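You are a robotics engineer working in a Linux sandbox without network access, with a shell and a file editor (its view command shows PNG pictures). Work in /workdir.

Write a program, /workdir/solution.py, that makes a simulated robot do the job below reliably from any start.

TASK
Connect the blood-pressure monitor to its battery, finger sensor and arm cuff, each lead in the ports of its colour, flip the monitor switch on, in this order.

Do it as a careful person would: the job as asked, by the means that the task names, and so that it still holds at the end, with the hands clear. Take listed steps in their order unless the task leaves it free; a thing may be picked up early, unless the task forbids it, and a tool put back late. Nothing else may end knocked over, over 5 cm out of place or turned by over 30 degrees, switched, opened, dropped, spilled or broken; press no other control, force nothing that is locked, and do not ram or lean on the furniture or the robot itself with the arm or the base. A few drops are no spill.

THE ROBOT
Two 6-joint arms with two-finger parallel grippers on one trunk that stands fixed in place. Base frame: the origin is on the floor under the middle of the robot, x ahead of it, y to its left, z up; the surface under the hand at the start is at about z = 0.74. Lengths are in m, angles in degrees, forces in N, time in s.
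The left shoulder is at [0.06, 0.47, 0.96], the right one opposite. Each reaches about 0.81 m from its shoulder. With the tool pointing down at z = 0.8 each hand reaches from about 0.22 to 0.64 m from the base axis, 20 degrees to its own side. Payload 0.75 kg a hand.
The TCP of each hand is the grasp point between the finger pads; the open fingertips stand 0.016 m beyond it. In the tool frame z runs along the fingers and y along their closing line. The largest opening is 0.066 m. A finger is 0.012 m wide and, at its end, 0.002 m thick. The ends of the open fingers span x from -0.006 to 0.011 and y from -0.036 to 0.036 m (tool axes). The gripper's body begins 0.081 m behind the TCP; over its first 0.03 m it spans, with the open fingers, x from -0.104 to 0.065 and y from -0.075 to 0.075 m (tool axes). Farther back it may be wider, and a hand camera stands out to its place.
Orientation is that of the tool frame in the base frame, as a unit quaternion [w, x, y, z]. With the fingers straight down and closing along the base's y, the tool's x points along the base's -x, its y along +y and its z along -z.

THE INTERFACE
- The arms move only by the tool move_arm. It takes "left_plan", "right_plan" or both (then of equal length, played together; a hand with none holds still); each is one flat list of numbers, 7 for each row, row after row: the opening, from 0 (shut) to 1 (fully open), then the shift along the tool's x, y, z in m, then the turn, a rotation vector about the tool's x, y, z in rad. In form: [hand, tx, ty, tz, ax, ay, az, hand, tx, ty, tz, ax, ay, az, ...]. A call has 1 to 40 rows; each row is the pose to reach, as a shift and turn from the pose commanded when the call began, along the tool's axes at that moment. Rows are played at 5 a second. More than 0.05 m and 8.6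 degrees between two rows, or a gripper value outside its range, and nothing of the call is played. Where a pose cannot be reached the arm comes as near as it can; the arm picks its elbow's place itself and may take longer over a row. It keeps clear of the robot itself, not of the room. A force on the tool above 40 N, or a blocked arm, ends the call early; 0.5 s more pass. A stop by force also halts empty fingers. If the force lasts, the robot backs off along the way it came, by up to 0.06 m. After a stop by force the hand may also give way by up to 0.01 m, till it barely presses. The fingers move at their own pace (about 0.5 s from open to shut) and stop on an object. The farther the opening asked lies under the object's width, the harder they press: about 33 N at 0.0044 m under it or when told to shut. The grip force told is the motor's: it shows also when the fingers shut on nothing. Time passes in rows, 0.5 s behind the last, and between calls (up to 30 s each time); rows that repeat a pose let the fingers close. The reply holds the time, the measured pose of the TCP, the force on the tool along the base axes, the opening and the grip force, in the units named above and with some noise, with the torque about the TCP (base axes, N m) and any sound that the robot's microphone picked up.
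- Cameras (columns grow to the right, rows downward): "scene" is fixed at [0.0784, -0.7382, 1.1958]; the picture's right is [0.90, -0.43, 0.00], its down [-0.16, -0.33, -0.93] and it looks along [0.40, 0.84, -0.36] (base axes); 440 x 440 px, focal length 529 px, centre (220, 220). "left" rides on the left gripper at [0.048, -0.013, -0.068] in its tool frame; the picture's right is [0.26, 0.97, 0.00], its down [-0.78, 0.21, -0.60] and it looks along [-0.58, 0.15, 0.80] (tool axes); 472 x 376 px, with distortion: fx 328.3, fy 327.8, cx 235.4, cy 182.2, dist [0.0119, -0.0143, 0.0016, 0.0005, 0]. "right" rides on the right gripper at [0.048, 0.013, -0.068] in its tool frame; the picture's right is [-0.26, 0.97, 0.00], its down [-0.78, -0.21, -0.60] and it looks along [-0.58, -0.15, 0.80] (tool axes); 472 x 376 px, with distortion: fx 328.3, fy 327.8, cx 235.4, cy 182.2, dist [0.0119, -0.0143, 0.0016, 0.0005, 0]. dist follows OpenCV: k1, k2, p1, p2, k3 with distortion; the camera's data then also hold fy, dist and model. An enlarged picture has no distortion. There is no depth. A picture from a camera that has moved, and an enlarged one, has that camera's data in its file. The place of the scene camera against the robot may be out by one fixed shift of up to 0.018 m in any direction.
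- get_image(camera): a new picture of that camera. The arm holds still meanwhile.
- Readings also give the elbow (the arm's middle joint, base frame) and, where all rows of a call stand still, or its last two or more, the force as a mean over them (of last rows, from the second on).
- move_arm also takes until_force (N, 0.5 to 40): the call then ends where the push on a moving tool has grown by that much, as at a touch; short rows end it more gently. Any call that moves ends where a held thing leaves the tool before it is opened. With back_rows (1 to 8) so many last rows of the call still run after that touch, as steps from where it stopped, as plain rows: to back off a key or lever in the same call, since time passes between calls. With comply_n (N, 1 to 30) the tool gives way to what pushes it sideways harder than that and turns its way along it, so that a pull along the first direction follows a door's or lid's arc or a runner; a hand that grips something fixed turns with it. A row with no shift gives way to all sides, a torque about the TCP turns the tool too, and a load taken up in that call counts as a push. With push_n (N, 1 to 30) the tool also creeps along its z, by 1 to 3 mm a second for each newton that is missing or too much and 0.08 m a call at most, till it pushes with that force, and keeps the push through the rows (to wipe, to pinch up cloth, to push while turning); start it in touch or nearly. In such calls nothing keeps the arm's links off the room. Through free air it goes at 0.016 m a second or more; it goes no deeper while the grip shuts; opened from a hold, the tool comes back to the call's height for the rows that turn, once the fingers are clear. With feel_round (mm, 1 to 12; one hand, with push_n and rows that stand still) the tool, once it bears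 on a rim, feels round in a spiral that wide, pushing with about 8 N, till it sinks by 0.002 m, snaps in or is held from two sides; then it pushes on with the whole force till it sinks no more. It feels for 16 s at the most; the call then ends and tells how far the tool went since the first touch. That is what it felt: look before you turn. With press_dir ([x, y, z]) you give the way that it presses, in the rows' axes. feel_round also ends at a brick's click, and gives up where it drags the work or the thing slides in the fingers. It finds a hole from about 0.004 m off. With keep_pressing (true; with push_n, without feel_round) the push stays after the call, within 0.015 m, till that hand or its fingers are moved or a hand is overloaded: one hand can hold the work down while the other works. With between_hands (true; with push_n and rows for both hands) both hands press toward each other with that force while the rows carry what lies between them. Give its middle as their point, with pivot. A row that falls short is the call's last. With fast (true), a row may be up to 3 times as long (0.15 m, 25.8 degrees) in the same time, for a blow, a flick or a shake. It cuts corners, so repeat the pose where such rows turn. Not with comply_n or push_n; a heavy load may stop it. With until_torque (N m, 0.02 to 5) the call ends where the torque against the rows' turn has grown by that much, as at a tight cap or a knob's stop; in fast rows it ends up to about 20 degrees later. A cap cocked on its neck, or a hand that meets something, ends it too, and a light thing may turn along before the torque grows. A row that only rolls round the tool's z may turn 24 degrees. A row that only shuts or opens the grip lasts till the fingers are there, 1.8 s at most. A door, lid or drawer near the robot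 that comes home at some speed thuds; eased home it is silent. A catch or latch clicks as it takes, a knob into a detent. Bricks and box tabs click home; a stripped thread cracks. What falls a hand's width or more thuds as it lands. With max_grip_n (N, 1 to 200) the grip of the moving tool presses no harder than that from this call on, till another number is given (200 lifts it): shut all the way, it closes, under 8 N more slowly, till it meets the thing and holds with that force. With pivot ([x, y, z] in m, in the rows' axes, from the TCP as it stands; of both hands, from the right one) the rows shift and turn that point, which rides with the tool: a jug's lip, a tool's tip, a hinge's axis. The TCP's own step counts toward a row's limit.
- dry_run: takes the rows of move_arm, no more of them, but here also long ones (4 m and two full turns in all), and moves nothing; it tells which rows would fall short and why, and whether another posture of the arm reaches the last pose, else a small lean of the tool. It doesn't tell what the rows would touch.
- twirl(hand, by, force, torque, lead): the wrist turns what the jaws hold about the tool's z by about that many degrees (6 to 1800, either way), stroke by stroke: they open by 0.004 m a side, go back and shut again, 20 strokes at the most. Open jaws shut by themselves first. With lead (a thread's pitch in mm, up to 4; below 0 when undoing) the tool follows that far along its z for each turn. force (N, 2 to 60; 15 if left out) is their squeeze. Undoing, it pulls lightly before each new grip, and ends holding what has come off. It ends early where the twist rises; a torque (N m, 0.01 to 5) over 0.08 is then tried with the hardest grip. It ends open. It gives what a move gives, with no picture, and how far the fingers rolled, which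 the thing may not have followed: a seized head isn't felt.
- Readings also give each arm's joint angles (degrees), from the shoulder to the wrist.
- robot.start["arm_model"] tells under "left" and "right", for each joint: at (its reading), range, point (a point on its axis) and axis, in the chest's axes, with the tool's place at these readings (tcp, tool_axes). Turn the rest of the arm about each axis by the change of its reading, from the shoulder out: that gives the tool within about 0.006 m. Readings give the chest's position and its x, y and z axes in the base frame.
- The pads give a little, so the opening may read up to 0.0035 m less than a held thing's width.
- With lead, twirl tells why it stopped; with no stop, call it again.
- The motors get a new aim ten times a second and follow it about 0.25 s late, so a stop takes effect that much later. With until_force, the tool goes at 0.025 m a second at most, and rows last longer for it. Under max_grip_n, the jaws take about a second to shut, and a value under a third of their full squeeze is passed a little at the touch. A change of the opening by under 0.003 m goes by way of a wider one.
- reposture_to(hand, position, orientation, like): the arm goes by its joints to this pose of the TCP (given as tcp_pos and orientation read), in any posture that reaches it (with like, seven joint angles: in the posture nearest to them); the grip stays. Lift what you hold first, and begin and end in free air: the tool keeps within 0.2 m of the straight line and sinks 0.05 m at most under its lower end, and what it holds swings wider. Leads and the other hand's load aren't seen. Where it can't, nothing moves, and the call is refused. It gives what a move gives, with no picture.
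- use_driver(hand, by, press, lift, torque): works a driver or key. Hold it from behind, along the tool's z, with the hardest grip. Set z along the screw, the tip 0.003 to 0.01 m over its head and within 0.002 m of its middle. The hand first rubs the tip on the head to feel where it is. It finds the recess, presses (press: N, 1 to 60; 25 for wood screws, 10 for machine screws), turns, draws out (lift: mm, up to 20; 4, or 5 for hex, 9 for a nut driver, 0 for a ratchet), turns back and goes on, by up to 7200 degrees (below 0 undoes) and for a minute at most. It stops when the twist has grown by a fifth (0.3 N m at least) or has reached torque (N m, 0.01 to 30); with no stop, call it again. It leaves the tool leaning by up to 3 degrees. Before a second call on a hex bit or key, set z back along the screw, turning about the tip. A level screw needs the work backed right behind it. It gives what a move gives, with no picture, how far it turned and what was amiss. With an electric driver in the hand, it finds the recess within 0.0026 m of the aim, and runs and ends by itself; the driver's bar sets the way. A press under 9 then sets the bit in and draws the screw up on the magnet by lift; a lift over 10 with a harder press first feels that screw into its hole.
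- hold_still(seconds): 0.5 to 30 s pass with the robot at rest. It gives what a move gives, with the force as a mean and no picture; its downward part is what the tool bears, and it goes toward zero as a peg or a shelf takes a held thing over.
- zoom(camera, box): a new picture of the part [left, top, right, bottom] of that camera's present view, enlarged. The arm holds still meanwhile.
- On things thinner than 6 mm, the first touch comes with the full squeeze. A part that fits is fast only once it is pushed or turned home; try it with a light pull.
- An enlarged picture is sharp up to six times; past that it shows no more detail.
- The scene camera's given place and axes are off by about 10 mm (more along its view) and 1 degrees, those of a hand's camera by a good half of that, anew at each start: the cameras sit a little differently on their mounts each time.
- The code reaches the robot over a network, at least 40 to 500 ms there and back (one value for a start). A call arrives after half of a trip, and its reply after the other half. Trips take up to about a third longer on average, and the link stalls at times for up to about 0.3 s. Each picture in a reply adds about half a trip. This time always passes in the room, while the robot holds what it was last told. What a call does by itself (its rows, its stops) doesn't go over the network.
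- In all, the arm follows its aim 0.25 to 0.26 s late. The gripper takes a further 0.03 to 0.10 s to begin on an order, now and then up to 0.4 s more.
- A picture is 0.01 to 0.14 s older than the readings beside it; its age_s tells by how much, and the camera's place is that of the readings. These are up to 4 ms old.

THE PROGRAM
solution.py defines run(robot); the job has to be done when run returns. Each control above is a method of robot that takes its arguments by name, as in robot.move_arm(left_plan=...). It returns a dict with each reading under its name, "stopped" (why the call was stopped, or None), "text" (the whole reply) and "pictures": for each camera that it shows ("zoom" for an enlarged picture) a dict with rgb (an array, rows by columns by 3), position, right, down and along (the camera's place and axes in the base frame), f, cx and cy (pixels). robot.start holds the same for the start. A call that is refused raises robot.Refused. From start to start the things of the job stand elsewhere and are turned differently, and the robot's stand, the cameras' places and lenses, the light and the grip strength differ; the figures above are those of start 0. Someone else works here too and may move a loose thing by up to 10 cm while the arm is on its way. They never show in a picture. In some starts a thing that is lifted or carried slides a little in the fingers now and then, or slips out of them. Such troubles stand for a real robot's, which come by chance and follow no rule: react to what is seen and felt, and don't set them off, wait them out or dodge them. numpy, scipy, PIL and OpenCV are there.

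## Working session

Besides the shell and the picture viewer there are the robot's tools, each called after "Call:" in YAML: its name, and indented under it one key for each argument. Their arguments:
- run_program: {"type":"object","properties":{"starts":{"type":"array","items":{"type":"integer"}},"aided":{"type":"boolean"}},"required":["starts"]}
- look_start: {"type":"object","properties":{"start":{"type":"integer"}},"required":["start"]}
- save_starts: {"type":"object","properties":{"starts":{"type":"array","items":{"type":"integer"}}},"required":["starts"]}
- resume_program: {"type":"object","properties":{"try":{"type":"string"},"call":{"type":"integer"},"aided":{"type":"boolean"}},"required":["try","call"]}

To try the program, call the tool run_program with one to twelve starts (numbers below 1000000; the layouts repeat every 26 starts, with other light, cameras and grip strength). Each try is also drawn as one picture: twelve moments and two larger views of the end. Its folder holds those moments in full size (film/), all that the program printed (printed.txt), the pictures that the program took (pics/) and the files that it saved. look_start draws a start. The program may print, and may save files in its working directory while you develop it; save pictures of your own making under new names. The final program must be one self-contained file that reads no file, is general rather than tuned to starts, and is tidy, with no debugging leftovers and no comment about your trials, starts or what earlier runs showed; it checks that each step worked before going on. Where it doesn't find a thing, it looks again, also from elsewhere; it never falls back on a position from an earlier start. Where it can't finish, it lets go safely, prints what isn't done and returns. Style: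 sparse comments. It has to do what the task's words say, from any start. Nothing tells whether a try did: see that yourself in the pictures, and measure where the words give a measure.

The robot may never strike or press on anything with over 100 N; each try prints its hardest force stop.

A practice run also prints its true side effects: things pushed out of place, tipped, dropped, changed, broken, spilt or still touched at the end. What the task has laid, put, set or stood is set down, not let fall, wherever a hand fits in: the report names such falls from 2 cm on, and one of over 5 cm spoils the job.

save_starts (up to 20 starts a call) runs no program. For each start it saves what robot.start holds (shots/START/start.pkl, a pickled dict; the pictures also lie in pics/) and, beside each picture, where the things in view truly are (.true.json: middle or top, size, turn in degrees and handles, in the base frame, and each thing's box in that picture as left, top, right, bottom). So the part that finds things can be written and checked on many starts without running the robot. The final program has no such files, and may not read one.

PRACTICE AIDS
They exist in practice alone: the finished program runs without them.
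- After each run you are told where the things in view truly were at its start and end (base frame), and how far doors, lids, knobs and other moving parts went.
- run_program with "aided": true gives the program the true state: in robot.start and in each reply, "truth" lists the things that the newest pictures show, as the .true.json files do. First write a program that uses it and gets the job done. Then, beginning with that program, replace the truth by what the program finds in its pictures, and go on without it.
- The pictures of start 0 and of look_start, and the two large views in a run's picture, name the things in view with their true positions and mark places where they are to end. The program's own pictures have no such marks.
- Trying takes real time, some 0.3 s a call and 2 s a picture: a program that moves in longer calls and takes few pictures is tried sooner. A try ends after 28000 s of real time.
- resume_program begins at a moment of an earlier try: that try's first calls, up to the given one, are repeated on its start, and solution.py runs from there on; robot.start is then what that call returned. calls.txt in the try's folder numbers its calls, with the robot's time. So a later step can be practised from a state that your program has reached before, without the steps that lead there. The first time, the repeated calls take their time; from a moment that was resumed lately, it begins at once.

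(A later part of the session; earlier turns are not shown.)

```bash
cd /workdir; sed -n 66,200p dev/lib_vision.py; cat dev/lib_hand.py
```

```text
        for a, b in ((c[0], c[1]), (c[2], c[3]), (c[3], c[4])):
            p = a + (b - a) * np.linspace(0.12, 0.88, 10)[:, None]
            points.append(p)
            tangents.append(np.tile(unit(b - a), (10, 1)))
            away.append(p - (c[0] + c[4]) / 2)
    return np.vstack(points), np.vstack(tangents), np.vstack(away)


def fit_mount(view, gap):
    """The camera's true place on the gripper, from the fingertips in a view given in the tool frame."""
    grey = cv2.GaussianBlur(view.rgb.astype(np.float32).mean(2), (0, 0), 1.0)
    points, tangents, away = finger_outline(gap)
    _, normals = outward(view, points, tangents, away)
    r = np.arange(-0.0195, 0.02, 0.0015)
    shifts = np.stack(np.meshgrid(r, r, 1.6 * r), -1).reshape(-1, 3) @ view.R.T
    C = (points[::2] - shifts[:, None] - view.p) @ view.R
    uv = C[..., :2] / C[..., 2:] * view.f + view.K[:2, 2]
    log = np.log(grey + 10)
    contrast = np.clip(sample(log, uv + 4 * normals[::2]) - sample(log, uv - 4 * normals[::2]), -0.7, 0.7)
    x = np.r_[shifts[contrast.mean(1).argmax()], 0, 0, 0]

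    def placed(x):
        return view.moved(rot(x[3:]), x[:3])

    for span in (8, 4, 3):
        uv, normals = outward(placed(x), points, tangents, away)
        edges, steep = falling_edges(-grey, uv, normals, span)
        ok = steep > 0.4 * np.median(steep)
        fit = least_squares(lambda x: np.r_[((placed(x).pixels(points) - edges) * normals).sum(1) * ok / 0.3,
                                            x[:3] / 0.007, x[3:] / 0.007], x, loss="soft_l1", x_scale=1e-3)
        x = fit.x
    return placed(x), float(np.mean(ok & (np.abs(fit.fun[:len(ok)]) < 2)))


# Radius of the body, radius and length of the pin.
PLUGS = {"black": (0.007, 0.00275, 0.0095), "blue": (0.0065, 0.00175, 0.014), "orange": (0.0075, 0.0032, 0.030)}
HALF_BODY = 0.013


def tint(view, colour):
    """About 1 on the colour, about 0 on the bare table."""
    rgb = cv2.GaussianBlur(view.rgb.astype(np.float32), (0, 0), 0.7) / view.white
    r, g, b = rgb[..., 0], rgb[..., 1], rgb[..., 2]
    if colour == "blue":
        return (b - r) / (b + r + 0.15) / 0.6
    if colour == "orange":
        return (r - b) / (b + r + 0.15) / 0.7
    top = rgb.max(2)
    small = cv2.resize(top, None, fx=0.125, fy=0.125, interpolation=cv2.INTER_AREA)
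    size = int(view.f / 200) * 2 + 5
    level = cv2.morphologyEx(small, cv2.MORPH_CLOSE, np.ones((size, size), np.uint8))
    level = cv2.resize(cv2.blur(level, (3, 3)), top.shape[::-1])
    return (1 - top / np.maximum(level, 0.4)) / 0.7 - np.clip(2 * (top - rgb.min(2)) / (top + 0.2) - 0.5, 0, 1)


def other_colours(view, colour):
    return np.any([tint(view, c) > 0.45 for c in ("blue", "orange") if c != colour], axis=0).astype(np.float32)


def covered(view, colour):
    """Where the fingers or a lead of another colour hide the scene."""
    return np.maximum(view.finger_mask(), cv2.dilate(other_colours(view, colour), np.ones((3, 3), np.uint8)))


def across(axis):
    side = unit(np.cross(UP, axis))
    return side, np.cross(axis, side)


def plug_outline(view, colour, centre, axis):
    """Points on the silhouette of a plug's body, with tangents and outward directions."""
    radius = PLUGS[colour][0]
    eye = view.p - centre
    along = eye @ axis
    toward = unit(eye - along * axis)
    side = np.cross(axis, toward)
    graze = np.arccos(min(radius / np.linalg.norm(eye - along * axis), 0.99))
    points, tangents, away = [], [], []
    for sign in (-1, 1):
        out = np.cos(graze) * toward + sign * np.sin(graze) * side
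        for s in np.linspace(-0.85, 0.85, 10) * HALF_BODY:
            points.append(centre + s * axis + radius * out)
            tangents.append(axis)
            away.append(out)
    for end in (-1, 1):
        faces_eye = end * along > HALF_BODY
        arc = np.linspace(graze + 0.1, 2 * np.pi - graze - 0.1, 14) if faces_eye else np.linspace(-graze + 0.1, graze - 0.1, 14)
        for a in arc:
            out = np.cos(a) * toward + np.sin(a) * side
            if faces_eye and abs(np.sin(a)) * radius < (0.0045 if end < 0 else PLUGS[colour][1] + 0.0005):
                continue
            points.append(centre + end * HALF_BODY * axis + radius * out)
            tangents.append(np.cross(axis, out))
            away.append(end * axis)
    return np.array(points), np.array(tangents), np.array(away)


def fit_plug(view, colour, centre, axis):
    """Refine a plug's middle and axis on the edges of its body; also gives the share of edges that fit."""
    image, hidden = tint(view, colour), covered(view, colour)
    guess = centre
    for span in (0.004, 0.002, 0.001, 0.001):
        scale = view.f / np.linalg.norm(centre - view.p)
        points, tangents, away = plug_outline(view, colour, centre, axis)
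        uv, normals = outward(view, points, tangents, away)
        edges, steep = falling_edges(image, uv, normals, max(span * scale, 2))
        seen = inside(view, uv) & (sample(hidden, uv) + sample(hidden, edges) < 0.5)
        ok = seen & (steep > 0.05) & (sample(image, edges - normals * max(2, 0.001 * scale)) > 0.55)
        if ok.sum() < 8:
            return centre, axis, 0.0
        turns, local = np.array(across(axis)), points - centre

        def misfit(x):
            R = rot(x[3:] @ turns)
            off = ((view.pixels(centre + x[:3] + local @ R.T) - edges) * normals).sum(1)[ok]
            return np.r_[soften(off / max(0.0001 * scale, 0.3), False), (centre + x[:3] - guess) / 0.02,
                         (R @ axis)[2] / 0.05, x[4] / 0.3]

        fit = least_squares(misfit, np.zeros(5), x_scale=[1e-3] * 3 + [0.05] * 2, max_nfev=15)
        centre, axis = centre + fit.x[:3], rot(fit.x[3:] @ turns) @ axis
    return centre, axis, float((np.abs(fit.fun[:ok.sum()]) < soften(2.5, False)).sum() / max(seen.sum(), 0.6 * len(seen)))


def plug_template(colour, from_behind):
    """Spots (along, sideways) round a lying plug, and the weight of its colour at each."""
    radius = PLUGS[colour][0]
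    body = [(s, t, 1 / 15) for s in np.linspace(-0.009, 0.009, 5) for t in (-0.004, 0, 0.004)]
    tail = [(s, 0, 0.12) for s in (-0.018, -0.023, -0.028, -0.033)]
    flank = [(s, t * (radius + 0.005), -0.1) for s in np.linspace(-0.012, 0.012, 4) for t in (-1, 1)]
    neck = [(s, t * 0.008, -0.08) for s in (-0.024, 0.022) for t in (-1, 1)]
    nose = [(s, 0, -0.03 if from_behind else -0.12) for s in (0.024, 0.028, 0.032, 0.036)]
    return np.array(body + tail + flank + neck + nose)


def find_plugs(view, colour, about=None):


class Hand(Arm):
    """An arm with its camera; views come in the base frame as the joint readings give it."""

    def __init__(self, robot, side):
        super().__init__(robot, side)
        self.sign = 1 if side == "left" else -1
        self.nominal = self.mount = View(robot.start["pictures"][side]).moved(self.R.T, -self.R.T @ self.p)
        self.white = np.full(3, 128.0)
        self.high = self.kin.inverse([0.29, 0.24 * self.sign, 0.97], attitude(0, 0), self.q)[0]
        self.low = self.kin.inverse([0.28, 0.27 * self.sign, 0.85], attitude(-0.7 * self.sign, 0.95),
                                    np.r_[self.high[0], 0.7, 1.6, 0, -0.6, 0])[0]

    def rise(self, y=None):
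        """Take up the lookout, fingers down."""
        if self.q[4] < 0:
            if self.p[2] < TABLE + 0.05:
                self.move(self.p + 0.04 * UP, step=0.012, touching=True)
            if self.p[0] > 0.42:
                self.move([0.41, *self.p[1:]], touching=True)
            self.move(*self.kin.forward(self.low)[:2])
            self.reposture(self.high)
        p, R, _ = self.kin.forward(self.high)
        p[1] = p[1] if y is None else y
        if np.linalg.norm(p - self.p) > 0.02 or self.opening < 1:
            self.opening = 1.0
            self.move(p, R)

    def stoop(self):
        """Take up the posture for work near the table, with the wrist bent upward."""
        if self.q[4] > 0:
            self.rise()
            self.reposture(self.low)

    def ease(self, p, R):
        """How far the elbow stays bent at a low pose, in radians; 0 where it is out of reach."""
        path = self.line(p, R, 0.03, self.low)
        return path[-1][2] if path and path[-1][1] < 1.15 else 0.0

    def placed(self, picture, shift=0.0):
        view = View(picture)
        R = view.R @ self.nominal.R.T
        p = view.p - R @ self.nominal.p + shift
        view.p, view.R = p + R @ self.mount.p, R @ self.mount.R
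        view.hand, view.white = (p, R, self.gap + 0.0015 * (self.opening < 0.01)), self.white
        return view

    def look(self, shift=0.0):
        return self.placed(self.robot.get_image(camera=self.side)["pictures"][self.side], shift)

    def look_at(self, point, width):
        whole = self.mount.moved(self.R, self.p)
        h, w = whole.rgb.shape[:2]
        size = np.array([1, h / w]) * np.clip(width * whole.f / np.linalg.norm(point - whole.p), w / 5.5, w)
        corner = np.clip(whole.pixels(point)[0] - size / 2, 0, [w, h] - size)
        box = np.round(np.r_[corner, corner + size]).astype(int).tolist()
        return self.placed(self.robot.zoom(camera=self.side, box=box)["pictures"]["zoom"])

    def calibrate(self):
        view = self.look()
        self.white = np.median(view.rgb[:120, 140:330].reshape(-1, 3), axis=0) + 1
        view.p, view.R = self.nominal.p, self.nominal.R
        self.mount, share = fit_mount(view, self.gap)
        return share > 0.75
```

```bash
cd /workdir; sed -n 1,400p dev/main.py
```

```text
TILT = np.radians(45)
LEADS = {"black": "battery", "blue": "finger sensor", "orange": "arm cuff"}
LOOKOUTS = (0.26, 0.08, -0.08, -0.26)
PORT_HEIGHT = TABLE + 0.045
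EASY = 0.85
SWINGS = (0, 0.12, 0.24, 0.35)
WIDE_SWINGS = (0, 0.25, 0.5, 0.75)
GRIPPED = np.array([0.0045, 0.0, 0.0115])
GRIPPER_CORNER = np.array([-0.104, 0.0, -0.081])


class PortLost(Failed):
    pass


class BadGrip(Failed):
    pass


def facing(axis, tilt=TILT, roll=0.0):
    """Tool axes for a plug that points along the axis."""
    return rot(axis * roll) @ rot(UP * yaw_of(axis)) @ rot([0, -np.arcsin(axis[2]), 0]) @ attitude(0, tilt)


def level(axis):
    return heading(yaw_of(axis))


def grasp_point(colour, centre, axis):
    return centre - 0.0045 * axis + (0.0185 - PLUGS[colour][0]) * across(axis)[1]


def ease_at(hand, centre, axis, roll=0.0):
    return hand.ease(centre - 0.0045 * axis + 0.011 * UP, facing(axis, roll=roll))


def grip_ease(hand, centre, axis):
    """The ease of gripping a lying plug, which turns into the fingers if they come at it somewhat askew."""
    return max(ease_at(hand, centre, heading(yaw_of(axis) - swing * hand.sign)) - 0.4 * swing for swing in (0, SWINGS[-1]))


def easy_heading(hand, centre, axis, swings, back=0.0):
    """The axis, swung away from the hand's own side as far as the arm's reach calls for."""
    ways = [heading(yaw_of(axis) - swing * hand.sign) for swing in swings]
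    return next((way for way in ways if ease_at(hand, centre - back * way, way) > EASY + 0.15), ways[-1])


class Port:
    def __init__(self, colour, centre):
        self.colour, self.centre, self.axis = colour, centre, heading(0)
        self.taken = self.light = self.hidden = False
        self.sightings, self.seen_at, self.drift = [], 0.0, np.zeros(3)

    def course(self):
        """The way in as the joints read it, which differs by some degrees from the axis that the camera sees."""
        return self.axis + self.drift

    def before(self, back):
        """Where the joints read a pin's tip that stands this far before the hole."""
        return self.centre - back * self.axis - (back + self.seen_at) * self.drift

    def roll(self, hand):
        """Rolling the hand about the plug, toward its shoulder, spares a stretched arm."""
        return -0.26 * hand.sign * (ease_at(hand, self.centre - 0.012 * self.axis, self.axis) < 1.15)

    def ease(self, hand):
        return ease_at(hand, self.centre - 0.012 * self.axis, self.axis, self.roll(hand))

    def measure(self, hand, taken):
        """Close looks with the open hand, till the whole ring shows straight ahead."""
        centre, axis, asides = self.centre, level(self.axis), [0.045, -0.045]
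        for back in (0.105, 0.085, 0.085, 0.085, 0.085):
            hand.move(centre - back * axis + 0.06 * UP, facing(axis))
            found = [f for f in find_rings(hand.look(), self.colour, centre, axis, 0.07)
                     if all(abs(f[1][1] - p.centre[1]) > 0.05 for p in taken)]
            if not found and not asides:
                break
            if not found:
                centre = self.centre + asides.pop() * across(axis)[0]
                continue
            _, guess, inward = max(found, key=lambda f: f[0] - 3 * np.linalg.norm(f[1] - centre))
            place, inward, share = refind_ring(hand.look_at(guess, 0.06), self.colour, guess, level(inward), 0.003,
                                               spans=(0.004, 0.003, 0.002, 0.001))
            note('port', place * 1e3, inward * 57.3, round(share, 2))  #D
            if share < 0.6 or inward[0] < 0.75 or abs(inward[2]) > 0.17:
                centre = np.array([centre[0], guess[1], centre[2]])
            elif share > 0.8 and np.linalg.norm(place - centre) < 0.03 and inward @ axis > np.cos(0.15):
                self.centre, self.axis, self.seen_at = place, inward, -0.05
                return
            else:
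                centre, axis = place, level(inward)
        raise PortLost("port not seen")

    def rehearse(self, hand):
        """Go the way in with the open hand, for where the fingers will hide the ring once they hold the plug."""
        ghost = Plug(hand, self.colour, hand.p + hand.R @ GRIPPED, hand.R @ held_axis(TILT), 0)
        hand.opening = 0.75
        way, self.sightings = ghost.line_up(self), []
        try:
            for back in (0, 0.034, 0.018, 0.005):
                if back:
                    hand.engage(ghost.tip(), self.before(back), self.axis, way)
                if not self.track(hand.look_at(self.centre, 0.06), ghost.point(), 0.012, 0.003):
                    raise PortLost("port lost from sight")
        finally:
            hand.move(self.before(0.06) - hand.R @ ghost.tip(), step=0.015, touching=True)

    def track(self, view, tip, reach, depth_slack):
        """Find the ring anew, and learn how it seems to drift as a pin's tip comes nearer."""
        guess = self.centre + self.drift * ((tip - self.centre) @ self.axis - self.seen_at)
        centre, _, share = refind_ring(view, self.colour, guess, self.axis, reach, spans=(0.002, 0.001, 0.001),
                                       turn_slack=0.002, depth_slack=depth_slack)
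        note('track', (centre - self.centre) * 1e3, round(share, 2), self.drift * 57.3)  #D
        if share < 0.14 or abs((centre - guess) @ self.axis) > 0.015:
            return False
        self.centre, self.seen_at = centre, (tip - centre) @ self.axis
        self.sightings.append((tip @ self.axis, centre))
        if len(self.sightings) > 2:
            slope = np.polyfit(*zip(*self.sightings), 1)[0]
            self.drift = np.clip(slope - (slope @ self.axis) * self.axis, -0.16, 0.16)
        return True


def held_axis(tilt):
    """In the tool frame, the axis of a level plug held with the tool at this tilt."""
    return np.array([-np.cos(tilt), 0.0, np.sin(tilt)])


def plug_rims(colour, centre, axis):
    return np.vstack([circle(centre + k * HALF_BODY * axis, axis, PLUGS[colour][0])[0] for k in (-1, 1)])


def ring_shows(hand, colour):
    """The share of a port's rim that the camera sees past the fingers and a plug held in them."""
    view, axis, (radius, _, pin) = copy.copy(hand.mount), held_axis(TILT), PLUGS[colour]
    view.hand, view.load = (np.zeros(3), np.eye(3), 2 * radius), plug_rims(colour, GRIPPED, axis)
    rim = circle(GRIPPED + (HALF_BODY + pin + 0.034) * axis, axis, RING)[0]
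    return 1 - sample(view.finger_mask(), view.pixels(rim)).mean()


class Plug:
    """A plug in a hand; its middle and tilt are in the tool frame."""

    def __init__(self, hand, colour, centre, axis, clarity):
        self.hand, self.colour, self.clarity = hand, colour, clarity
        self.radius, _, self.pin = PLUGS[colour]
        self.centre, axis = hand.R.T @ (centre - hand.p) * [1, 0, 1], hand.R.T @ axis
        self.tilt = self.aimed_tilt = np.arctan2(axis[2], -axis[0])
        self.trail = [(hand.p, hand.R)]

    def tip(self):
        return self.centre + (HALF_BODY + self.pin) * held_axis(self.tilt)

    def point(self):
        return self.hand.p + self.hand.R @ self.tip()

    def held(self):
        return self.hand.gap > 2 * self.radius - 0.004

    def look(self):
        """A picture past the plug, from which its place in the fingers is also taken anew."""
        hand, upright = self.hand, attitude(0, TILT)
        if not self.held() or hand.gap > 2 * self.radius + 0.0005:
            raise BadGrip("plug not gripped cleanly")
        view = hand.look_at(hand.p + hand.R @ self.centre + 0.003 * UP, 0.06)
        p, R, _ = view.hand
        local = view.moved(upright @ R.T, -upright @ R.T @ p)
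        centre, axis, clarity = fit_close(local, self.colour, upright @ self.centre, upright @ held_axis(self.tilt),
                                          (0.0005, 0.007, 0.008, 0.35, 0.01))
        points, _, out = plug_edges(local, self.colour, centre, axis)
        hidden = sample(other_colours(view, self.colour), local.pixels(points - 0.0015 * out)).mean()
        note('held', centre * 1e3, round(45 - np.degrees(np.arcsin(axis[2])), 1), int(clarity * 100), round(hidden, 2), round(hand.gap * 1e3, 1))  #D
        if hidden > 0.1 or clarity < 0.48 * self.clarity:
            raise BadGrip("plug not clear in the fingers")
        if abs(axis[2]) > 0.2 or not -0.0155 < centre[2] < -0.007 or abs(centre[0] - 0.003) > 0.008:
            raise Failed("plug slid in the fingers")
        centre, sight = upright.T @ centre, unit(self.centre - hand.mount.p)
        self.centre = centre - np.clip(0.6 * (centre - self.centre) @ sight, -0.001, 0.001) * sight
        self.tilt = TILT - np.arcsin(axis[2])
        view.load = p + plug_rims(self.colour, centre, held_axis(self.tilt)) @ R.T
        return view

    def askew(self):
        return abs(self.tilt - self.aimed_tilt) > 0.045

    def overhang(self):
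        """How far the gripper's body stands out beyond the plug's face, where it may meet a tall device."""
        return (GRIPPER_CORNER - self.centre) @ held_axis(self.tilt) - HALF_BODY

    def offset(self, port):
        """How deep the pin's tip is in the port, and how far it is off its axis."""
        off = self.point() - port.centre
        depth = off @ port.axis
        return depth, off - depth * port.axis - (depth - port.seen_at) * port.drift

    def watch(self, port, reach=0.003, depth_slack=0.00002):
        view = self.look()
        if port.hidden:
            port.track(view, self.point(), 0.002, 0.00002)
        return port.hidden or port.track(view, self.point(), reach, depth_slack)

    def carry(self, p, R=None):
        self.hand.move(p, R, step=0.015)
        self.trail.append((self.hand.p, self.hand.R))

    def line_up(self, port):
        """Stand off the port with the wrist already set for the entry; gives each joint's way in."""
        hand, R, self.aimed_tilt = self.hand, facing(port.axis, self.tilt, port.roll(self.hand)), self.tilt
        path = hand.line(port.centre + 0.003 * port.axis - R @ self.tip(), R, 0.02)
        if path is None:
            raise OutOfReach("port out of reach")
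        q = path[-1]
        way = np.sign(np.linalg.solve(hand.kin.forward(q)[2], np.r_[port.axis, 0, 0, 0]))
        for _ in range(4):
            p, R, J = hand.kin.forward(q)
            q[:3] += np.linalg.solve(J[:3, :3], port.before(0.05) - p - R @ self.tip())
        hand.move(*hand.kin.forward(q)[:2], step=0.01)
        return way

    def approach(self, port, way):
        if not port.hidden:
            port.sightings = []
        if not self.watch(port, 0.016, 0.003):
            raise PortLost("port lost from sight")
        for back, *reach in ((0.034, 0.01, 0.002), (0.02, 0.005)):
            if self.askew():
                return False
            self.hand.engage(self.tip(), port.before(back), port.axis, way)
            seen = self.watch(port, *reach)
            note('aim', round(self.offset(port)[0] * 1e3, 1), self.offset(port)[1] * 1e3, 'over', round(self.overhang() * 1e3))  #D
            if self.overhang() > (0.012 if self.colour == "orange" else 0.017):
                raise Failed("plug slid in the fingers")
        if not seen:
            raise PortLost("port lost from sight")
        return True

    def feed(self, port, way):
        """Steer the pin into the hole in small steps, till it is in or bears on something."""
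        hand, looks, behind = self.hand, [-0.0015, -0.0045, -0.01], 0.0
        for _ in range(32):
            if looks and self.offset(port)[0] > looks[-1]:
                looks.pop()
                self.watch(port)
            depth, aside = self.offset(port)
            note('  feed', round(depth * 1e3, 1), aside * 1e3, round(behind * 1e3, 1), hand.force)  #D
            if self.askew() or depth > -0.003 and np.linalg.norm(aside) > 0.003:
                return False
            if depth > 0.004 or behind > 0.002:
                return depth > -0.004
            step = np.clip(-0.2 * depth, 0.0008, 0.003)
            hand.creep(self.tip(), step * port.course() - 0.6 * aside, port.axis, way)
            behind = max(0.85 * behind + min(step + depth - self.offset(port)[0], 0.001), 0)
        return False

    def feel(self, port):
        """Feel round for a hole that the pin has just missed."""
        hand, depth = self.hand, self.offset(port)[0]
        hand.play([hand.qc] * 3, push_n=6, feel_round=3, press_dir=held_axis(self.tilt).tolist())
        note('  FEEL', round(self.offset(port)[0] * 1e3, 1), self.offset(port)[1] * 1e3, hand.heard)  #D
        return self.offset(port)[0] > depth + 0.0015

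    def press(self, port, way, force, most, until, down=0.0):
        """Press along the pin's axis, harder wherever it stalls, up to a depth or till it snaps home."""
        hand, R, base = self.hand, self.hand.R, self.hand.p
        (depth, aside), step = self.offset(port), 0.001
        for _ in range(30):
            if "snap" in hand.heard or force > most or depth > until or np.linalg.norm(self.offset(port)[1] - aside) > 0.003:
                break
            hand.lean(base + ((hand.p - base) @ port.axis + step) * port.course(), R, way, force * port.course() - down * UP)
            gain, depth = self.offset(port)[0] - depth, self.offset(port)[0]
            note('  push', round(force), round(depth * 1e3, 1), self.offset(port)[1] * 1e3, hand.force, hand.heard)  #D
            force += np.clip(3 - 1700 * gain, 0, 2.5)
            step = np.clip(gain + 0.0005, 0.001, 0.0015 if port.light else 0.003)

    def straighten(self, port):
        """Turn the plug about its pin till its nose dips a little: one that rides up in the fingers jams."""
        hand, (side, top) = self.hand, across(port.axis)
        for _ in range(3):
            self.look()
            axis = hand.R @ held_axis(self.tilt)
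            error = np.arcsin(axis @ top) + (0.035 if port.light else 0.01)
            note('  straighten', round(np.degrees(error), 1))  #D
            if abs(error) < 0.018:
                break
            turn, pivot = rot(side * error), self.point() - 0.003 * axis
            hand.move(pivot + turn @ (hand.p - pivot), turn @ hand.R, step=0.004, touching=True)

    def enter(self, port, way):
        self.press(port, way, 2, 7.5, until=0.006)
        return self.offset(port)[0] > (0.0045 if port.light else 0.0035)

    def seat(self, port, way):
        hand, slid = self.hand, 0.0
        for stroke in range(3):
            if (stroke or port.light) and "snap" not in hand.heard:
                self.straighten(port)
            # Bearing down on the pin keeps a light device from sliding away.
            self.press(port, way, 5, 16.5 + 2.5 * stroke, self.pin + 0.005, down=4.0 * port.light)
            hand.relax()
            if "snap" not in hand.heard and slid < 0.02:
                slid += self.gauge(port)
                port.light |= slid > 0.004 and self.pin < 0.02
            if "snap" in hand.heard or slid > 0.02:
                break
        return "snap" in hand.heard

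    def gauge(self, port):
        """Follow a port that has given way under the push; gives how far it went."""
        view = self.look()
        depth, clarity = ring_behind(view, self.colour, self.point(), self.hand.R @ held_axis(self.tilt), self.pin + 0.004)
        slid = max(self.offset(port)[0] - depth - 0.001, 0.0) if clarity > 0.5 else 0.0
        note('  SLID', round(depth * 1e3, 1), round(clarity, 2), round(slid * 1e3, 1))  #D
        port.centre = port.centre + slid * port.course()
        return slid

    def insert(self, port):
        hand = self.hand
        for attempt in range(2 if port.hidden else 4):
            way = self.line_up(port)
            hand.heard = ""
            try:
                entered = (self.approach(port, way) and self.feed(port, way)
                           and (self.enter(port, way) or attempt > 0 and self.feel(port) and self.enter(port, way)))
                port.taken = entered and self.seat(port, way)
            finally:
                if not port.taken:
                    note('MISS', self.colour)  #D
                    hand.move(hand.p - max(self.offset(port)[0] + 0.03, 0.005) * port.course(), step=0.004, touching=True)
            if port.taken:
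                return
            if entered and port.hidden:
                break
        raise Failed("plug would not go home")

    def put_back(self):
        if self.held():
            for p, R in self.trail[:0:-1]:
                self.hand.move(p, R, step=0.015, touching=True)
            self.set_down(*self.trail[0])

    def set_down(self, p, R):
        self.hand.move(p + 0.008 * UP, R, step=0.008, touching=True)
        self.hand.move(p - 0.001 * UP, R, step=0.004, touching=True)
        self.hand.relax()


def let_go(hand):
    hand.grip(0.028)
    hand.move(hand.p - 0.025 * level(hand.R[:, 2]) + 0.045 * UP, step=0.012, touching=True)


def sight(hand, colour, centre, axis, side):
    """Find a plug again from close by; side tells which of two is meant: 1 the left one, -1 the right one."""
    aim, asides, seen = centre, [-0.05, 0.05][::side or -1], None
    for _ in range(5):
        way = easy_heading(hand, aim + 0.05 * UP, axis, WIDE_SWINGS, back=0.078)
        hand.move(aim - 0.078 * way + 0.062 * UP, facing(way))
        view = hand.look()
        found = [f[1:] for f in find_plugs(view, colour, yaw_of(axis)) if np.linalg.norm(f[1] - centre) < 0.14][:2]
        note('plugs', *[((f[0] * 1e3).astype(int).tolist(), int(np.degrees(yaw_of(f[1])))) for f in found])  #D
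        if found:
            place, way = max(found, key=lambda f: side * f[0][1] if side else -np.linalg.norm(f[0] - centre))
            place = (place + view.on_level(view.pixels(place), centre[2])[0]) / 2
        # A lone plug that lies well over to the wrong side may be the lead's other end.
        if found and not (aim is centre and len(found) == 1 and side * (centre - place)[1] > 0.03):
            seen = place, level(way)
            if np.linalg.norm((place - aim)[:2]) < (0.03 if len(found) > abs(side) else 0.018):
                break
            aim, axis = np.r_[place[:2], centre[2]], level(way)
        elif seen or not asides:
            break
        else:
            aim = centre + asides.pop() * across(axis)[0]
    if not seen:
        raise Failed("plug not seen")
    return seen


def pick(hand, colour, centre, axis, side):
    hand.opening = 1.0
    centre, axis = sight(hand, colour, centre, axis, side)
    swing = rot(UP * wrap(yaw_of(easy_heading(hand, centre, axis, SWINGS)) - yaw_of(axis)))
    reaches = [(0.006, 0.006, 0.025, 0.18, 0.11), (0.016, 0.016, 0.009, 0.055, 0.06)] + 3 * [(0.009, 0.009, 0.008, 0.03, 0.06)]
    for k, reach in enumerate(reaches):
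        view = hand.look_at(centre, 0.065)
        fit = fit_close(view, colour, centre, axis, reach)
        if fit[2] < 0.45:
            fit = max(fit, fit_close(view, colour, centre, axis, (0.02, 0.02, 0.012, 0.11, 0.21)), key=lambda f: f[2])
        centre, axis, clarity = fit
        note('plug', hand.R.T @ (centre - hand.p) * 1e3, hand.R.T @ axis * 57.3, int(clarity * 100), hand.force)  #D
        if clarity < 0.3:
            raise BadGrip("plug not clear")
        way = swing @ axis
        goal = grasp_point(colour, centre, way)
        if k == 4 or k > 1 and np.linalg.norm(goal - hand.p) < 0.002:
            break
        hand.opening = (0.03 if k else 0.042) / MAX_GAP
        if k == 0:
```

```bash
cd /workdir; sed -n 400,810p dev/main.py; cat dev/mk.sh dev/rec.py
```

```text
        if k == 0:
            hand.move(goal + 0.045 * UP - 0.01 * way, facing(level(way)), 0.015)
            hand.move(goal + 0.02 * UP - 0.01 * way, facing(level(way)), 0.008)
        elif k == 1:
            hand.move(goal + 0.004 * UP, facing(way), 0.005, touching=True)
        if k:
            hand.settle(goal)
            if hand.bearing():
                hand.relax()
    plug = Plug(hand, colour, centre, way, clarity)
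    note('lying', plug.centre * 1e3, round(np.degrees(plug.tilt), 1), round(np.degrees(yaw_of(swing[:, 0]))))  #D
    if hand.grip(0)["stopped"]:
        hand.grip(0)
    return plug


def footprint(centre, axis, behind, ahead, half_width):
    a, b = np.meshgrid(np.arange(-behind, ahead, 0.002), np.arange(-half_width, half_width + 0.001, 0.002))
    return centre + a.reshape(-1, 1) * axis + b.reshape(-1, 1) * across(axis)[0]


def clutter(view, colour):
    """Where leads of the other colours show, leaving out this lead's own shadow."""
    own = cv2.dilate((tint(view, colour) > 0.4).astype(np.uint8), np.ones((7, 7), np.uint8))
    dark = (tint(view, "black") > 0.7) * (1 - own) * (colour != "black")
    return np.maximum(other_colours(view, colour), dark) * (1 - view.finger_mask())


def way_out(view, colour, centre, axis, limit):
    """The direction that frees a plug from another lead where the fingers have to go; None if it lies clear."""
    spots = footprint(centre, axis, 0.018, 0.012, 0.017)
    crossed = sample(clutter(view, colour), view.pixels(spots)) > 0.5
    note('cover', round(crossed.mean(), 2))  #D
    return unit(centre - 0.003 * axis - spots[crossed].mean(0)) if crossed.mean() > limit else None


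class Job:
    def __init__(self, robot):
        self.hands = [Hand(robot, "left"), Hand(robot, "right")]
        self.ports = {colour: [] for colour in LEADS}
        self.near = dict.fromkeys(LEADS, 0.0)
        self.mismatch, self.off_slope = np.zeros(3), None

    def lookout(self, y):
        hand, other = self.hands if y > 0 else self.hands[::-1]
        other.rise()
        hand.rise(y - 0.04 * hand.sign)
        return hand.look(-hand.sign * self.mismatch / 2)

    def clear_hands(self):
        for hand in self.hands:
            hand.rise()

    def take(self, hand):
        self.hands[hand.sign > 0].rise()
        hand.stoop()

    def prepare(self):
        self.clear_hands()
        for hand in self.hands:
            for y in (0.24, 0.18, 0.12):
                hand.rise(y * hand.sign)
                if hand.calibrate():
                    break
        self.align()
        for aside in (0, 0.04, -0.04, 0.08):
            self.survey([colour for colour, ports in self.ports.items() if len(ports) < 2], aside)
            if all(len(ports) == 2 for ports in self.ports.values()):
                return
        raise PortLost("port not found")

    def align(self):
        """The two hands read the same place differently; the monitor's blue port, which both see, tells by how much."""
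        places = []
        for hand in self.hands:
            view = self.lookout(0.03 * hand.sign)
            rings = find_rings(view, "blue", np.array([0.52, 0.0, PORT_HEIGHT]), heading(0), 0.1)
            if rings := [c for share, c, _ in rings if share > 0.8]:
                places.append(max(view.on_level(view.pixels(rings), PORT_HEIGHT), key=lambda c: c[1]))
        if len(places) == 2 and np.linalg.norm(places[0] - places[1]) < 0.08:
            self.mismatch = places[0] - places[1]
        note('mismatch', np.array(places) * 1e3)  #D

    def survey(self, colours, aside=0.0):
        views = [self.lookout(y + aside) for y in LOOKOUTS]
        for colour in colours:
            rings = [f for y, view in zip(LOOKOUTS, views)
                     for f in find_rings(view, colour, np.array([0.52, y, PORT_HEIGHT]), heading(0), 0.13)]
            note(colour, *[(float(round(f[0], 2)), (f[1] * 1e3).astype(int).tolist()) for f in rings])  #D
            ports = self.taken(colour)
            known = [p.centre[1] for p in self.ports[colour]]
            # A ring where a port was seen before may be partly hidden by now.
            rings = [(score + 0.3 * any(abs(c[1] - y) < 0.04 for y in known), c) for score, c, _ in rings]
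            for score, centre in sorted(rings, key=lambda f: -f[0]):
                if score > 0.8 and all(abs(centre[1] - p.centre[1]) > 0.065 for p in ports):
                    ports.append(Port(colour, np.r_[centre[:2], PORT_HEIGHT]))
            self.ports[colour] = sorted(ports[:2], key=lambda p: -p.centre[1])
            plugs = max((self.lying(view, colour) for view in views), key=len)
            if plugs:
                self.near[colour] = np.mean([f[0][1] for f in plugs])

    def taken(self, colour):
        return [p for p in self.ports[colour] if p.taken]

    def monitor_ports(self):
        """The ports of the three colours that stand closest together."""
        if not all(self.ports.values()):
            raise PortLost("port not found")
        return min(itertools.product(*self.ports.values()), key=lambda t: np.ptp([p.centre[1] for p in t]))

    def lying(self, view, colour):
        found = [f for f in find_plugs(view, colour) if f[2][0] > -0.5][:max(2 - len(self.taken(colour)), 1)]
        return sorted(((view.on_level(view.pixels(c), TABLE + 0.007)[0], level(a), view) for _, c, a in found), key=lambda f: -f[0][1])

    def loose_plugs(self, colour):
        """The lead's loose plugs from left to right: middle, axis and the view that shows each."""
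        best, places = [], [self.near[colour] + d for d in (0, 0.05, -0.05, 0.09, -0.09)] + list(LOOKOUTS)
        for y in np.clip(places, -0.3, 0.3):
            found = self.lying(self.lookout(y), colour)
            note('loose', colour, round(y, 2), *[((c * 1e3).astype(int).tolist(), int(np.degrees(yaw_of(a)))) for c, a, _ in found])  #D
            if len(found) == len(best) == 1 and np.linalg.norm(found[0][0] - best[0][0]) > 0.1:
                found = sorted(found + best, key=lambda f: -f[0][1])
            best = max(best, found, key=len)
            if len(best) + len(self.taken(colour)) >= 2:
                break
        if not best:
            raise Failed("plug not found")
        self.near[colour] = np.mean([f[0][1] for f in best])
        return best

    def free_spots(self, colour, plug, aim, wanted):
        """Places near the aim at which the wanted hand can grip a plug, the best first, with the heading its lead gives it there."""
        centre, axis, view = plug
        others = [c for _, c, _ in find_plugs(view, colour) if np.linalg.norm((c - centre)[:2]) > 0.03]
        crowded, spots = clutter(view, colour), []
        for dx, dy in itertools.product((-0.03, -0.015, 0, 0.015), np.arange(-0.04, 0.041, 0.01)):
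            spot = np.array([aim[0] + dx, aim[1] + dy, centre[2]])
            way = level(spot - centre + 0.17 * axis)
            cost = 0.3 * abs(dx) + abs(dy) + 0.15 * max(1.1 - grip_ease(wanted, spot, way), 0)
            cost += 2 * sum(max(0.05 - abs((spot - c) @ across(way)[0]), 0) for c in others if abs(c[0] - spot[0]) < 0.07)
            cost += 0.5 * sample(crowded, view.pixels(footprint(spot, way, 0.03, 0.03, 0.026))).mean()
            spots.append((cost, spot, way))
        return [spot[1:] for spot in sorted(spots, key=lambda s: s[0])]

    def move_plug(self, colour, lying, side, aim, wanted, lift=0.025):
        """Lay a plug near the aim, where the wanted hand can get at it; gives where that is."""
        centre, axis, _ = lying
        goal = np.r_[aim[:2], centre[2]]
        hand = max(self.hands, key=lambda h: min(grip_ease(h, centre, axis), ease_at(h, goal, heading(-0.5 * h.sign)) + 0.1))
        self.take(hand)
        plug = pick(hand, colour, centre, axis, side)
        try:
            # The work posture reads places differently from the lookout, so only the shift is carried over.
            start, drift = hand.p, hand.p + hand.R @ plug.centre - centre
            options = ((spot, heading(yaw_of(way) / 2 - swing * hand.sign))
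                       for spot, way in self.free_spots(colour, lying, goal, wanted) for swing in (0, 0.2, 0.4, 0.6))
            spot, way = next(((s, a) for s, a in options if ease_at(hand, s + drift, a) > EASY + 0.1),
                             ((centre + goal) / 2, level(hand.R[:, 2])))
            note('move', hand.side, spot * 1e3, round(np.degrees(yaw_of(way))), drift * 1e3)  #D
            R = facing(way, plug.tilt)
            plug.carry(start + lift * UP)
            plug.carry(start + spot - centre + lift * UP, R)
            plug.set_down(start + spot - centre, R)
        except Failed:
            plug.put_back()
            raise
        finally:
            let_go(hand)
        return spot

    def berth(self, view, side, axis):
        """Where the cuff lead's left (1) or right (-1) plug is safe from the other leads: between their loops, or inside the blue one."""
        power, pulse, cuff = self.monitor_ports()
        port = cuff if side > 0 else pulse
        rings = [c for _, c, _ in find_rings(view, port.colour, port.centre, heading(0), 0.07) if abs(c[1] - port.centre[1]) < 0.065]
        x, y, _ = min(rings, key=lambda c: abs(c[1] - port.centre[1]), default=port.centre)
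        return np.array([np.clip(x - 0.12, 0.38, 0.44), y - 0.06 * power.axis[1] - (0.052 + 0.02 * axis[1]) * (side < 0)])

    def stow(self, early):
        """Lay the cuff lead's plugs where the other leads will not hang over them; early on, only if they bar the battery lead."""
        plugs = self.loose_plugs("orange")
        at, aims = {1: plugs[0][0], -1: plugs[-1][0]}, {side: self.berth(plugs[0][2], side, plugs[0][1]) for side in (1, -1)}
        note('stow', aims[1] * 1e3, aims[-1] * 1e3)  #D
        if len(plugs) < 2 or early and at[1][1] < aims[1][1] + 0.02:
            return
        for side in (-1, 1) if at[-1][1] > aims[-1][1] else (1, -1):
            for aside in (0, 0.02, 0.06, -0.04):
                view, wanted = self.lookout((at[side][1] + aims[side][1]) / 2 + aside), self.hands[side < 0]
                plugs = self.lying(view, "orange")[::side]
                if not plugs or len(plugs) < 2 and abs(plugs[0][0][1] - at[side][1]) > abs(plugs[0][0][1] - at[-side][1]):
                    continue
                at[side], axis, _ = plugs[0]
                aim = self.berth(view, side, axis) - [0.04 * early, 0]
                note('loose', side, aim * 1e3, *[((c * 1e3).astype(int).tolist(), int(np.degrees(yaw_of(a)))) for c, a, _ in plugs])  #D
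                if np.all(np.abs(at[side][:2] - aim) < [0.055, 0.02]) and grip_ease(wanted, at[side], axis) > EASY + 0.1:
                    break
                try:
                    at[side] = self.move_plug("orange", plugs[0], side, aim, wanted)
                except Failed as error:
                    note('FAILED stow', error)  #D
                    continue
        self.near["orange"] = (at[1][1] + at[-1][1]) / 2

    def next_end(self, colour):
        """The plug to take next, which of two it is, and its port."""
        ports, plugs = [p for p in self.ports[colour] if not p.taken], self.loose_plugs(colour)
        if len(plugs) == 1:
            return plugs[0], 0, min(ports, key=lambda p: np.linalg.norm(p.centre - plugs[0][0]))
        # First the end that need not pass the other plug, else the one with the shorter way.
        k = min((0, 1), key=lambda k: np.linalg.norm(ports[k].centre - plugs[k][0])
                + ((ports[k].centre[1] - plugs[1 - k][0][1]) * (1 - 2 * k) < 0))
        return plugs[k], 1 - 2 * k, ports[k]

    def bring(self, plug, port):
        """Carry a plug before its port: along a lane in front of the devices, or high over the sensor's lead."""
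        hand, start = plug.hand, plug.hand.p
        front = min(p.centre[0] for ports in self.ports.values() for p in ports)
        hurdle = min((p.centre for p in self.taken("blue")), key=lambda c: c[1], default=None)
        if plug.colour == "orange" and port.centre[1] < hurdle[1] < start[1] + 0.04:
            lane, height = min(start[0], hurdle[0] - 0.085), start[2] + 0.09
            way = easy_heading(hand, np.array([lane, start[1], TABLE]), heading(-0.1), WIDE_SWINGS)
            plug.carry(start + 0.006 * UP)
            plug.carry([lane, start[1], start[2] + 0.012], facing(way, plug.tilt))
            for y, way in ((start[1], way), (hurdle[1] - 0.06, heading(-0.1))):
                plug.carry([lane, y, height], facing(way, plug.tilt))
                plug.look()
            plug.carry([lane, port.centre[1], height - 0.02], facing(level(port.axis), plug.tilt))
            # The lead has been drawn along by now, so a plug that has to be laid down stays on this side.
            below = port.centre - 0.1 * level(port.axis) - (PORT_HEIGHT - TABLE - plug.radius) * UP
            plug.trail = [(below - hand.R @ plug.centre, hand.R)]
            return
        plug.carry(start + 0.033 * UP)
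        plug.look()
        if abs(start[1] - port.centre[1]) > 0.07:
            lane, height = min(start[0], front - 0.115), hand.p[2] + 0.028 * (plug.colour == "orange")
            plug.carry([lane, start[1], height])
            plug.carry([lane, port.centre[1], height], facing(level(port.axis)))

    def connect_end(self, colour, trouble, may_free):
        lying, side, port = self.next_end(colour)
        centre, axis, view = lying
        least = EASY + 0.25 * isinstance(trouble, OutOfReach)
        hand = max(self.hands, key=lambda h: min(port.ease(h), grip_ease(h, centre, axis)) + 0.01 * port.ease(h))
        if port.ease(hand) < EASY - 0.2 or grip_ease(hand, centre, axis) < least:
            hand = max(self.hands, key=port.ease)
            if grip_ease(hand, centre, axis) < least:
                self.move_plug(colour, lying, side, (0.39, 0.05 + 0.02 * hand.sign), hand)
                return
        out = way_out(view, colour, centre, axis, 0.015 if isinstance(trouble, BadGrip) else 0.05)
        if may_free and out is not None:
            note('CROSSED', out * 10)  #D
            aim = centre + 0.03 * out
            aim[0] = min(aim[0], max(centre[0] - 0.03, 0.42))
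            self.move_plug(colour, lying, side, aim, hand, lift=0.004)
            return
        port.light = colour == "blue" and port not in self.monitor_ports()
        self.take(hand)
        port.measure(hand, self.taken(colour))
        port.hidden = isinstance(trouble, PortLost) or ring_shows(hand, colour) < 0.22
        if port.hidden:
            port.rehearse(hand)
        plug = pick(hand, colour, centre, axis, side)
        try:
            self.bring(plug, port)
            plug.insert(port)
        except Failed:
            plug.put_back()
            raise
        finally:
            let_go(hand)
        if side:
            self.near[colour] = 2 * self.near[colour] - centre[1]

    def connect(self, colour):
        trouble = None
        for attempt in range(12):
            if len(self.taken(colour)) == 2:
                return
            note('==', colour)  #D
            try:
                if isinstance(trouble, PortLost) or len(self.ports[colour]) < 2:
                    self.survey([colour], 0.04 * (attempt % 3 - 1))
                if len(self.ports[colour]) == 2:
                    self.connect_end(colour, trouble, may_free=attempt % 3 < 2)
                trouble = None
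            except Failed as error:
                note('FAILED', colour, error)  #D
                trouble = error
        if len(self.taken(colour)) < 2:
            raise Failed(f"the {colour} lead would not go in")

    def mend(self):
        """Put back any plug that was heard to come out."""
        if not any(hand.popped for hand in self.hands):
            return
        for hand in self.hands:
            hand.popped = False
        views = [self.lookout(y) for y in LOOKOUTS]
        for colour in LEADS:
            plugs = [f for view in views for f in self.lying(view, colour)]
            if plugs and len(self.taken(colour)) == 2:
                note('FAILED popped', colour)  #D
                min(self.ports[colour], key=lambda p: np.linalg.norm(p.centre - plugs[0][0])).taken = False
                self.near[colour] = plugs[0][0][1]
                self.connect(colour)

    def find_switch(self):
        ports = self.monitor_ports()
        axis = level(sum(p.axis for p in ports))
        guess = np.mean([p.centre for p in ports], axis=0) + 0.04 * axis + 0.13 * UP
        self.clear_hands()
        hand = self.hands[int(guess[1] < 0.14)]
        for aside in (-0.06, 0.0, -0.12, 0.06):
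            target = guess + aside * across(axis)[0]
            way = level(target - hand.kin.points[0])
            hand.move(target - 0.12 * way + 0.10 * UP, attitude(yaw_of(way), 0.55))
            view = hand.look()
            if found := find_rocker(view, guess[2], yaw_of(axis)):
                return hand, view.on_level(view.pixels(found[0]), (guess[2] + found[0][2]) / 2)[0], found[1]
        raise Failed("switch not found")

    def flip_switch(self):
        hand, top, R = self.find_switch()
        way = level(top - hand.kin.points[0])
        pose, finger = attitude(yaw_of(way), TILT), np.array([0.0087, 0, 0.0154])

        def observe():
            found = find_rocker(hand.look_at(top, 0.075), top[2], yaw_of(R[:, 0]))
            if not found and (rough := find_rocker(hand.look(), top[2], yaw_of(R[:, 0]))):
                found = find_rocker(hand.look_at(rough[0], 0.075), rough[0][2], yaw_of(R[:, 0]))
            note('rocker', found and (found[0] * 1e3, found[1][2] * 57.3, found[2]))  #D
            return found

        def stand_over():
            for back, up in ((0.045, 0.04), (0.07, 0.05), (0.035, 0.025)):
                hand.move(top - back * way + up * UP, pose, 0.01)
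                if found := observe():
                    return found
            raise Failed("switch not clear")

        top, R, mark = stand_over()
        if self.flipped(R[2, 1]):
            return True
        # While the switch is off, its "I" end is the raised one.
        end = np.sign(R[2, 1] + 0.06 * mark)
        hand.grip(0)
        try:
            hand.move(top + end * 0.011 * R[:, 1] + 0.016 * UP - 0.015 * way - pose @ finger, pose, 0.008)
            top, R, _ = observe() or (top, R, mark)
            spot = top + end * 0.011 * R[:, 1] - pose @ finger
            hand.move(spot + 0.016 * UP, pose, 0.005)
            hand.settle(spot + 0.016 * UP)
            path = hand.line(spot - 0.018 * UP, pose, 0.003)
            if path is None:
                raise OutOfReach("switch out of reach")
            lead, hand.heard = hand.lead(np.clip((path[-1] - path[0]) / 0.01, -1, 1)), ""
            for part in np.split(path, range(7, len(path), 2)):
                hand.play(part + lead)
                note('  press', (hand.p - spot) * 1e3, hand.force, hand.heard)  #D
                if "click" in hand.heard or hand.force[2] > 22:
                    break
        finally:
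            hand.move(hand.p + 0.03 * UP, pose, 0.012, touching=True)
            hand.grip(MAX_GAP)
        top, R, _ = stand_over()
        return self.flipped(R[2, 1])

    def flipped(self, slope):
        """Whether the rocker has tipped over since it was first seen."""
        self.off_slope = self.off_slope or slope
        return abs(slope - self.off_slope) > 0.2

    def switch_on(self):
        for _ in range(4):
            try:
                if self.flip_switch():
                    return
            except Failed as error:
                note('FAILED switch', error)  #D
                continue
        raise Failed("the switch is not seen to be on")


def run(robot):
    job = Job(robot)
    left = [f"{colour} lead to the {device}" for colour, device in LEADS.items()] + ["monitor switch"]
    try:
        job.prepare()
        for colour in LEADS:
            if colour != "orange":
                with suppress(Failed):
                    job.stow(early=colour == "black")
            job.connect(colour)
            job.mend()
            left.pop(0)
        job.switch_on()
        left.pop(0)
        note('taken ALL')  #D
    except (Failed, robot.Refused) as error:
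        print(f"Not done: {', '.join(left)} ({error})")
    for hand in job.hands:
        with suppress(Failed, robot.Refused):
            hand.rise()
cd /workdir; cat dev/lib_motion.py dev/lib_vision.py dev/lib_hand.py "$@" > solution.py; python3 -m py_compile solution.py

# ---- dev only ----
import pickle, glob, traceback
REPLAY = HOOK = None
def last(cls):
    import gc
    return [o for o in gc.get_objects() if isinstance(o, cls)]
def _pack(r):
    r = dict(r); r['pictures'] = {k: dict(v, rgb=cv2.imencode('.png', np.asarray(v['rgb']))[1]) for k, v in r.get('pictures', {}).items()}
    return r
def _unpack(r):
    r = dict(r); r['pictures'] = {k: dict(v, rgb=cv2.imdecode(v['rgb'], 1)) for k, v in r.get('pictures', {}).items()}
    return r
class Rec:
    def __init__(s, robot, old=None, n=0):
        s.robot, s.old, s.n, s.log, s.Refused = robot, old, n, [], getattr(robot, 'Refused', RuntimeError)
        s.start = _unpack(old['start']) if old else robot.start
        s.truth = s.start.get('truth')
    def __getattr__(s, name):
        def call(**kw):
            i = len(s.log)
            if i < s.n:
                nm, _, r = s.old['log'][i]
                if nm != name: raise SystemExit(f'replay differs at {i+1}: {nm} / {name}')
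                if isinstance(r, str): s.log.append((name, kw, r)); raise s.Refused(r)
                r = _unpack(r)
            else:
                global HOOK
                if HOOK:
                    import sys
                    h, HOOK = HOOK, None
                    f, names = sys._getframe(), {}
                    while f: names = {**f.f_locals, **names}; names.update({type(v).__name__: v for v in f.f_locals.values()}); f = f.f_back
                    h(names); s.robot = None; raise RuntimeError('hook done')
                if s.robot is None: raise SystemExit('end of record')
                try: r = getattr(s.robot, name)(**kw)
                except s.Refused as e: s.log.append((name, kw, str(e))); raise
            s.log.append((name, kw, _pack(r)))
            if r.get('pictures') and r.get('truth'): s.truth = r['truth']
            return r
        return call
_run = run
def run(robot):
    global REC
    np.set_printoptions(precision=1, suppress=True, linewidth=200)
    old, n = None, 0
    if REPLAY:
        old, n = pickle.load(open(glob.glob(f'/workdir/runs/{REPLAY[0]}/rec.pkl')[0], 'rb')), REPLAY[1]
    REC = Rec(robot, old, n)
    try: _run(REC)
    except SystemExit: pass
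    except Exception: print(traceback.format_exc()[-900:] if 'hook done' not in traceback.format_exc() else '')
    finally:
        if robot is not None: pickle.dump(dict(start=_pack(REC.start), log=REC.log), open('rec.pkl', 'wb'))
NOTES = []
def note(*a): NOTES.append(f'{len(REC.log):3d} ' + ' '.join(str(x) for x in a))
_run2 = run
def run(robot):
    try: _run2(robot)
    finally:
        if robot is not None:
            open('notes.txt', 'w').write('\n'.join(NOTES) + '\n')
            if not REPLAY: print('\n'.join(l for l in NOTES if any(k in l for k in ('FAILED', 'taken', 'FEEL', 'MISS', 'CROSSED', 'SLID', 'DETOUR'))))
```

```bash
cd /workdir; sh dev/mk.sh dev/main.py dev/rec.py; cat dev/m5.py; cat dev/m2.py; cat dev/tr.py
```

```text
import sys,pickle,numpy as np,os
g={}; exec(open('/workdir/solution.py').read().split('# ---- dev only')[0],g); globals().update(g)
np.set_printoptions(precision=0,suppress=True,linewidth=200)
rows=[]
for s in range(100,180):
    class R: pass
    rb=R(); rb.start=pickle.load(open(f'/workdir/shots/{s}/start.pkl','rb'))
    for side in ('left','right'):
        h=Hand(rb,side); pic=rb.start['pictures'][side]; v=h.placed(pic); v.p,v.R=h.nominal.p,h.nominal.R
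        h.mount,share=fit_mount(v,h.gap); w=np.median(v.rgb[:100,140:330].reshape(-1,3),axis=0)
        gr=v.rgb.astype(float).mean(2); noise=np.median(np.abs(cv2.Laplacian(gr,-1)[:100,140:330]))
        rows.append(dict(s=s,side=side[0],d=(h.mount.p-h.nominal.p)*1e3*[1,h.sign,1],share=share,w=w,noise=noise,sharp=np.percentile(np.abs(cv2.Sobel(gr,-1,1,0)),99.7)/w.mean(),ring=min(ring_shows(h,c) for c in PLUGS),f=v.f))
pickle.dump(rows,open('mounts3.pkl','wb'))
def top(name,key,n=3):
    print(name,[(r['s'],r['side'],round(float(key(r)),2)) for r in sorted(rows,key=key)[:n]],[(r['s'],r['side'],round(float(key(r)),2)) for r in sorted(rows,key=key)[-n:]])
for k in range(3): top('xyz'[k],lambda r:r['d'][k])
top('share',lambda r:r['share']); top('bright',lambda r:r['w'].mean()); top('cast',lambda r:(r['w'][0]-r['w'][2])/r['w'].mean()); top('noise',lambda r:r['noise']/r['w'].mean()*100); top('sharp',lambda r:r['sharp']); top('ring',lambda r:r['ring']); top('f',lambda r:r['f'])
from off import *
ims=[];lab=[]
for a in sys.argv[1:]:
    run,I=a.split(':'); Z={i:v for i,n,kw,r,v in loadrec(run) if v}
    for i in eval('['+I+']'):
        v=Z[i]; im=bright(v); m=v.finger_mask()
        cs=cv2.findContours((m>0.5).astype(np.uint8),cv2.RETR_LIST,cv2.CHAIN_APPROX_NONE)[0]
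        cv2.drawContours(im,cs,-1,(0,0,255),1); ims.append(im); lab.append(f'{run[9:]}:{i} {v.side} {np.round(v.hand[1].T@(v.p-v.hand[0])*1e3)}')
mont(ims,4,'m.png',.75,labels=lab)
import sys,pickle,glob,numpy as np
old=pickle.load(open(glob.glob(f'/workdir/runs/{sys.argv[1]}/rec.pkl')[0],'rb')); last={}
for i,(n,kw,r) in enumerate(old['log']):
    if isinstance(r,str): print(i+1,'REFUSED',n,r[:150]); continue
    if r.get('stopped'): print(i+1,'STOP',r['stopped'][:70])
    if not r['pictures']: continue
    for t in r.get('truth',[]):
        if t['name'] in('battery pack','blood-pressure monitor','finger sensor','arm cuff'):
            v=np.r_[np.array(t['centre'][:2])*1e3,t['yaw']+90]
            if t['name'] not in last or np.abs(v-last[t['name']]).max()>1.5: print(i+1,t['name'],v.round()); last[t['name']]=v
```

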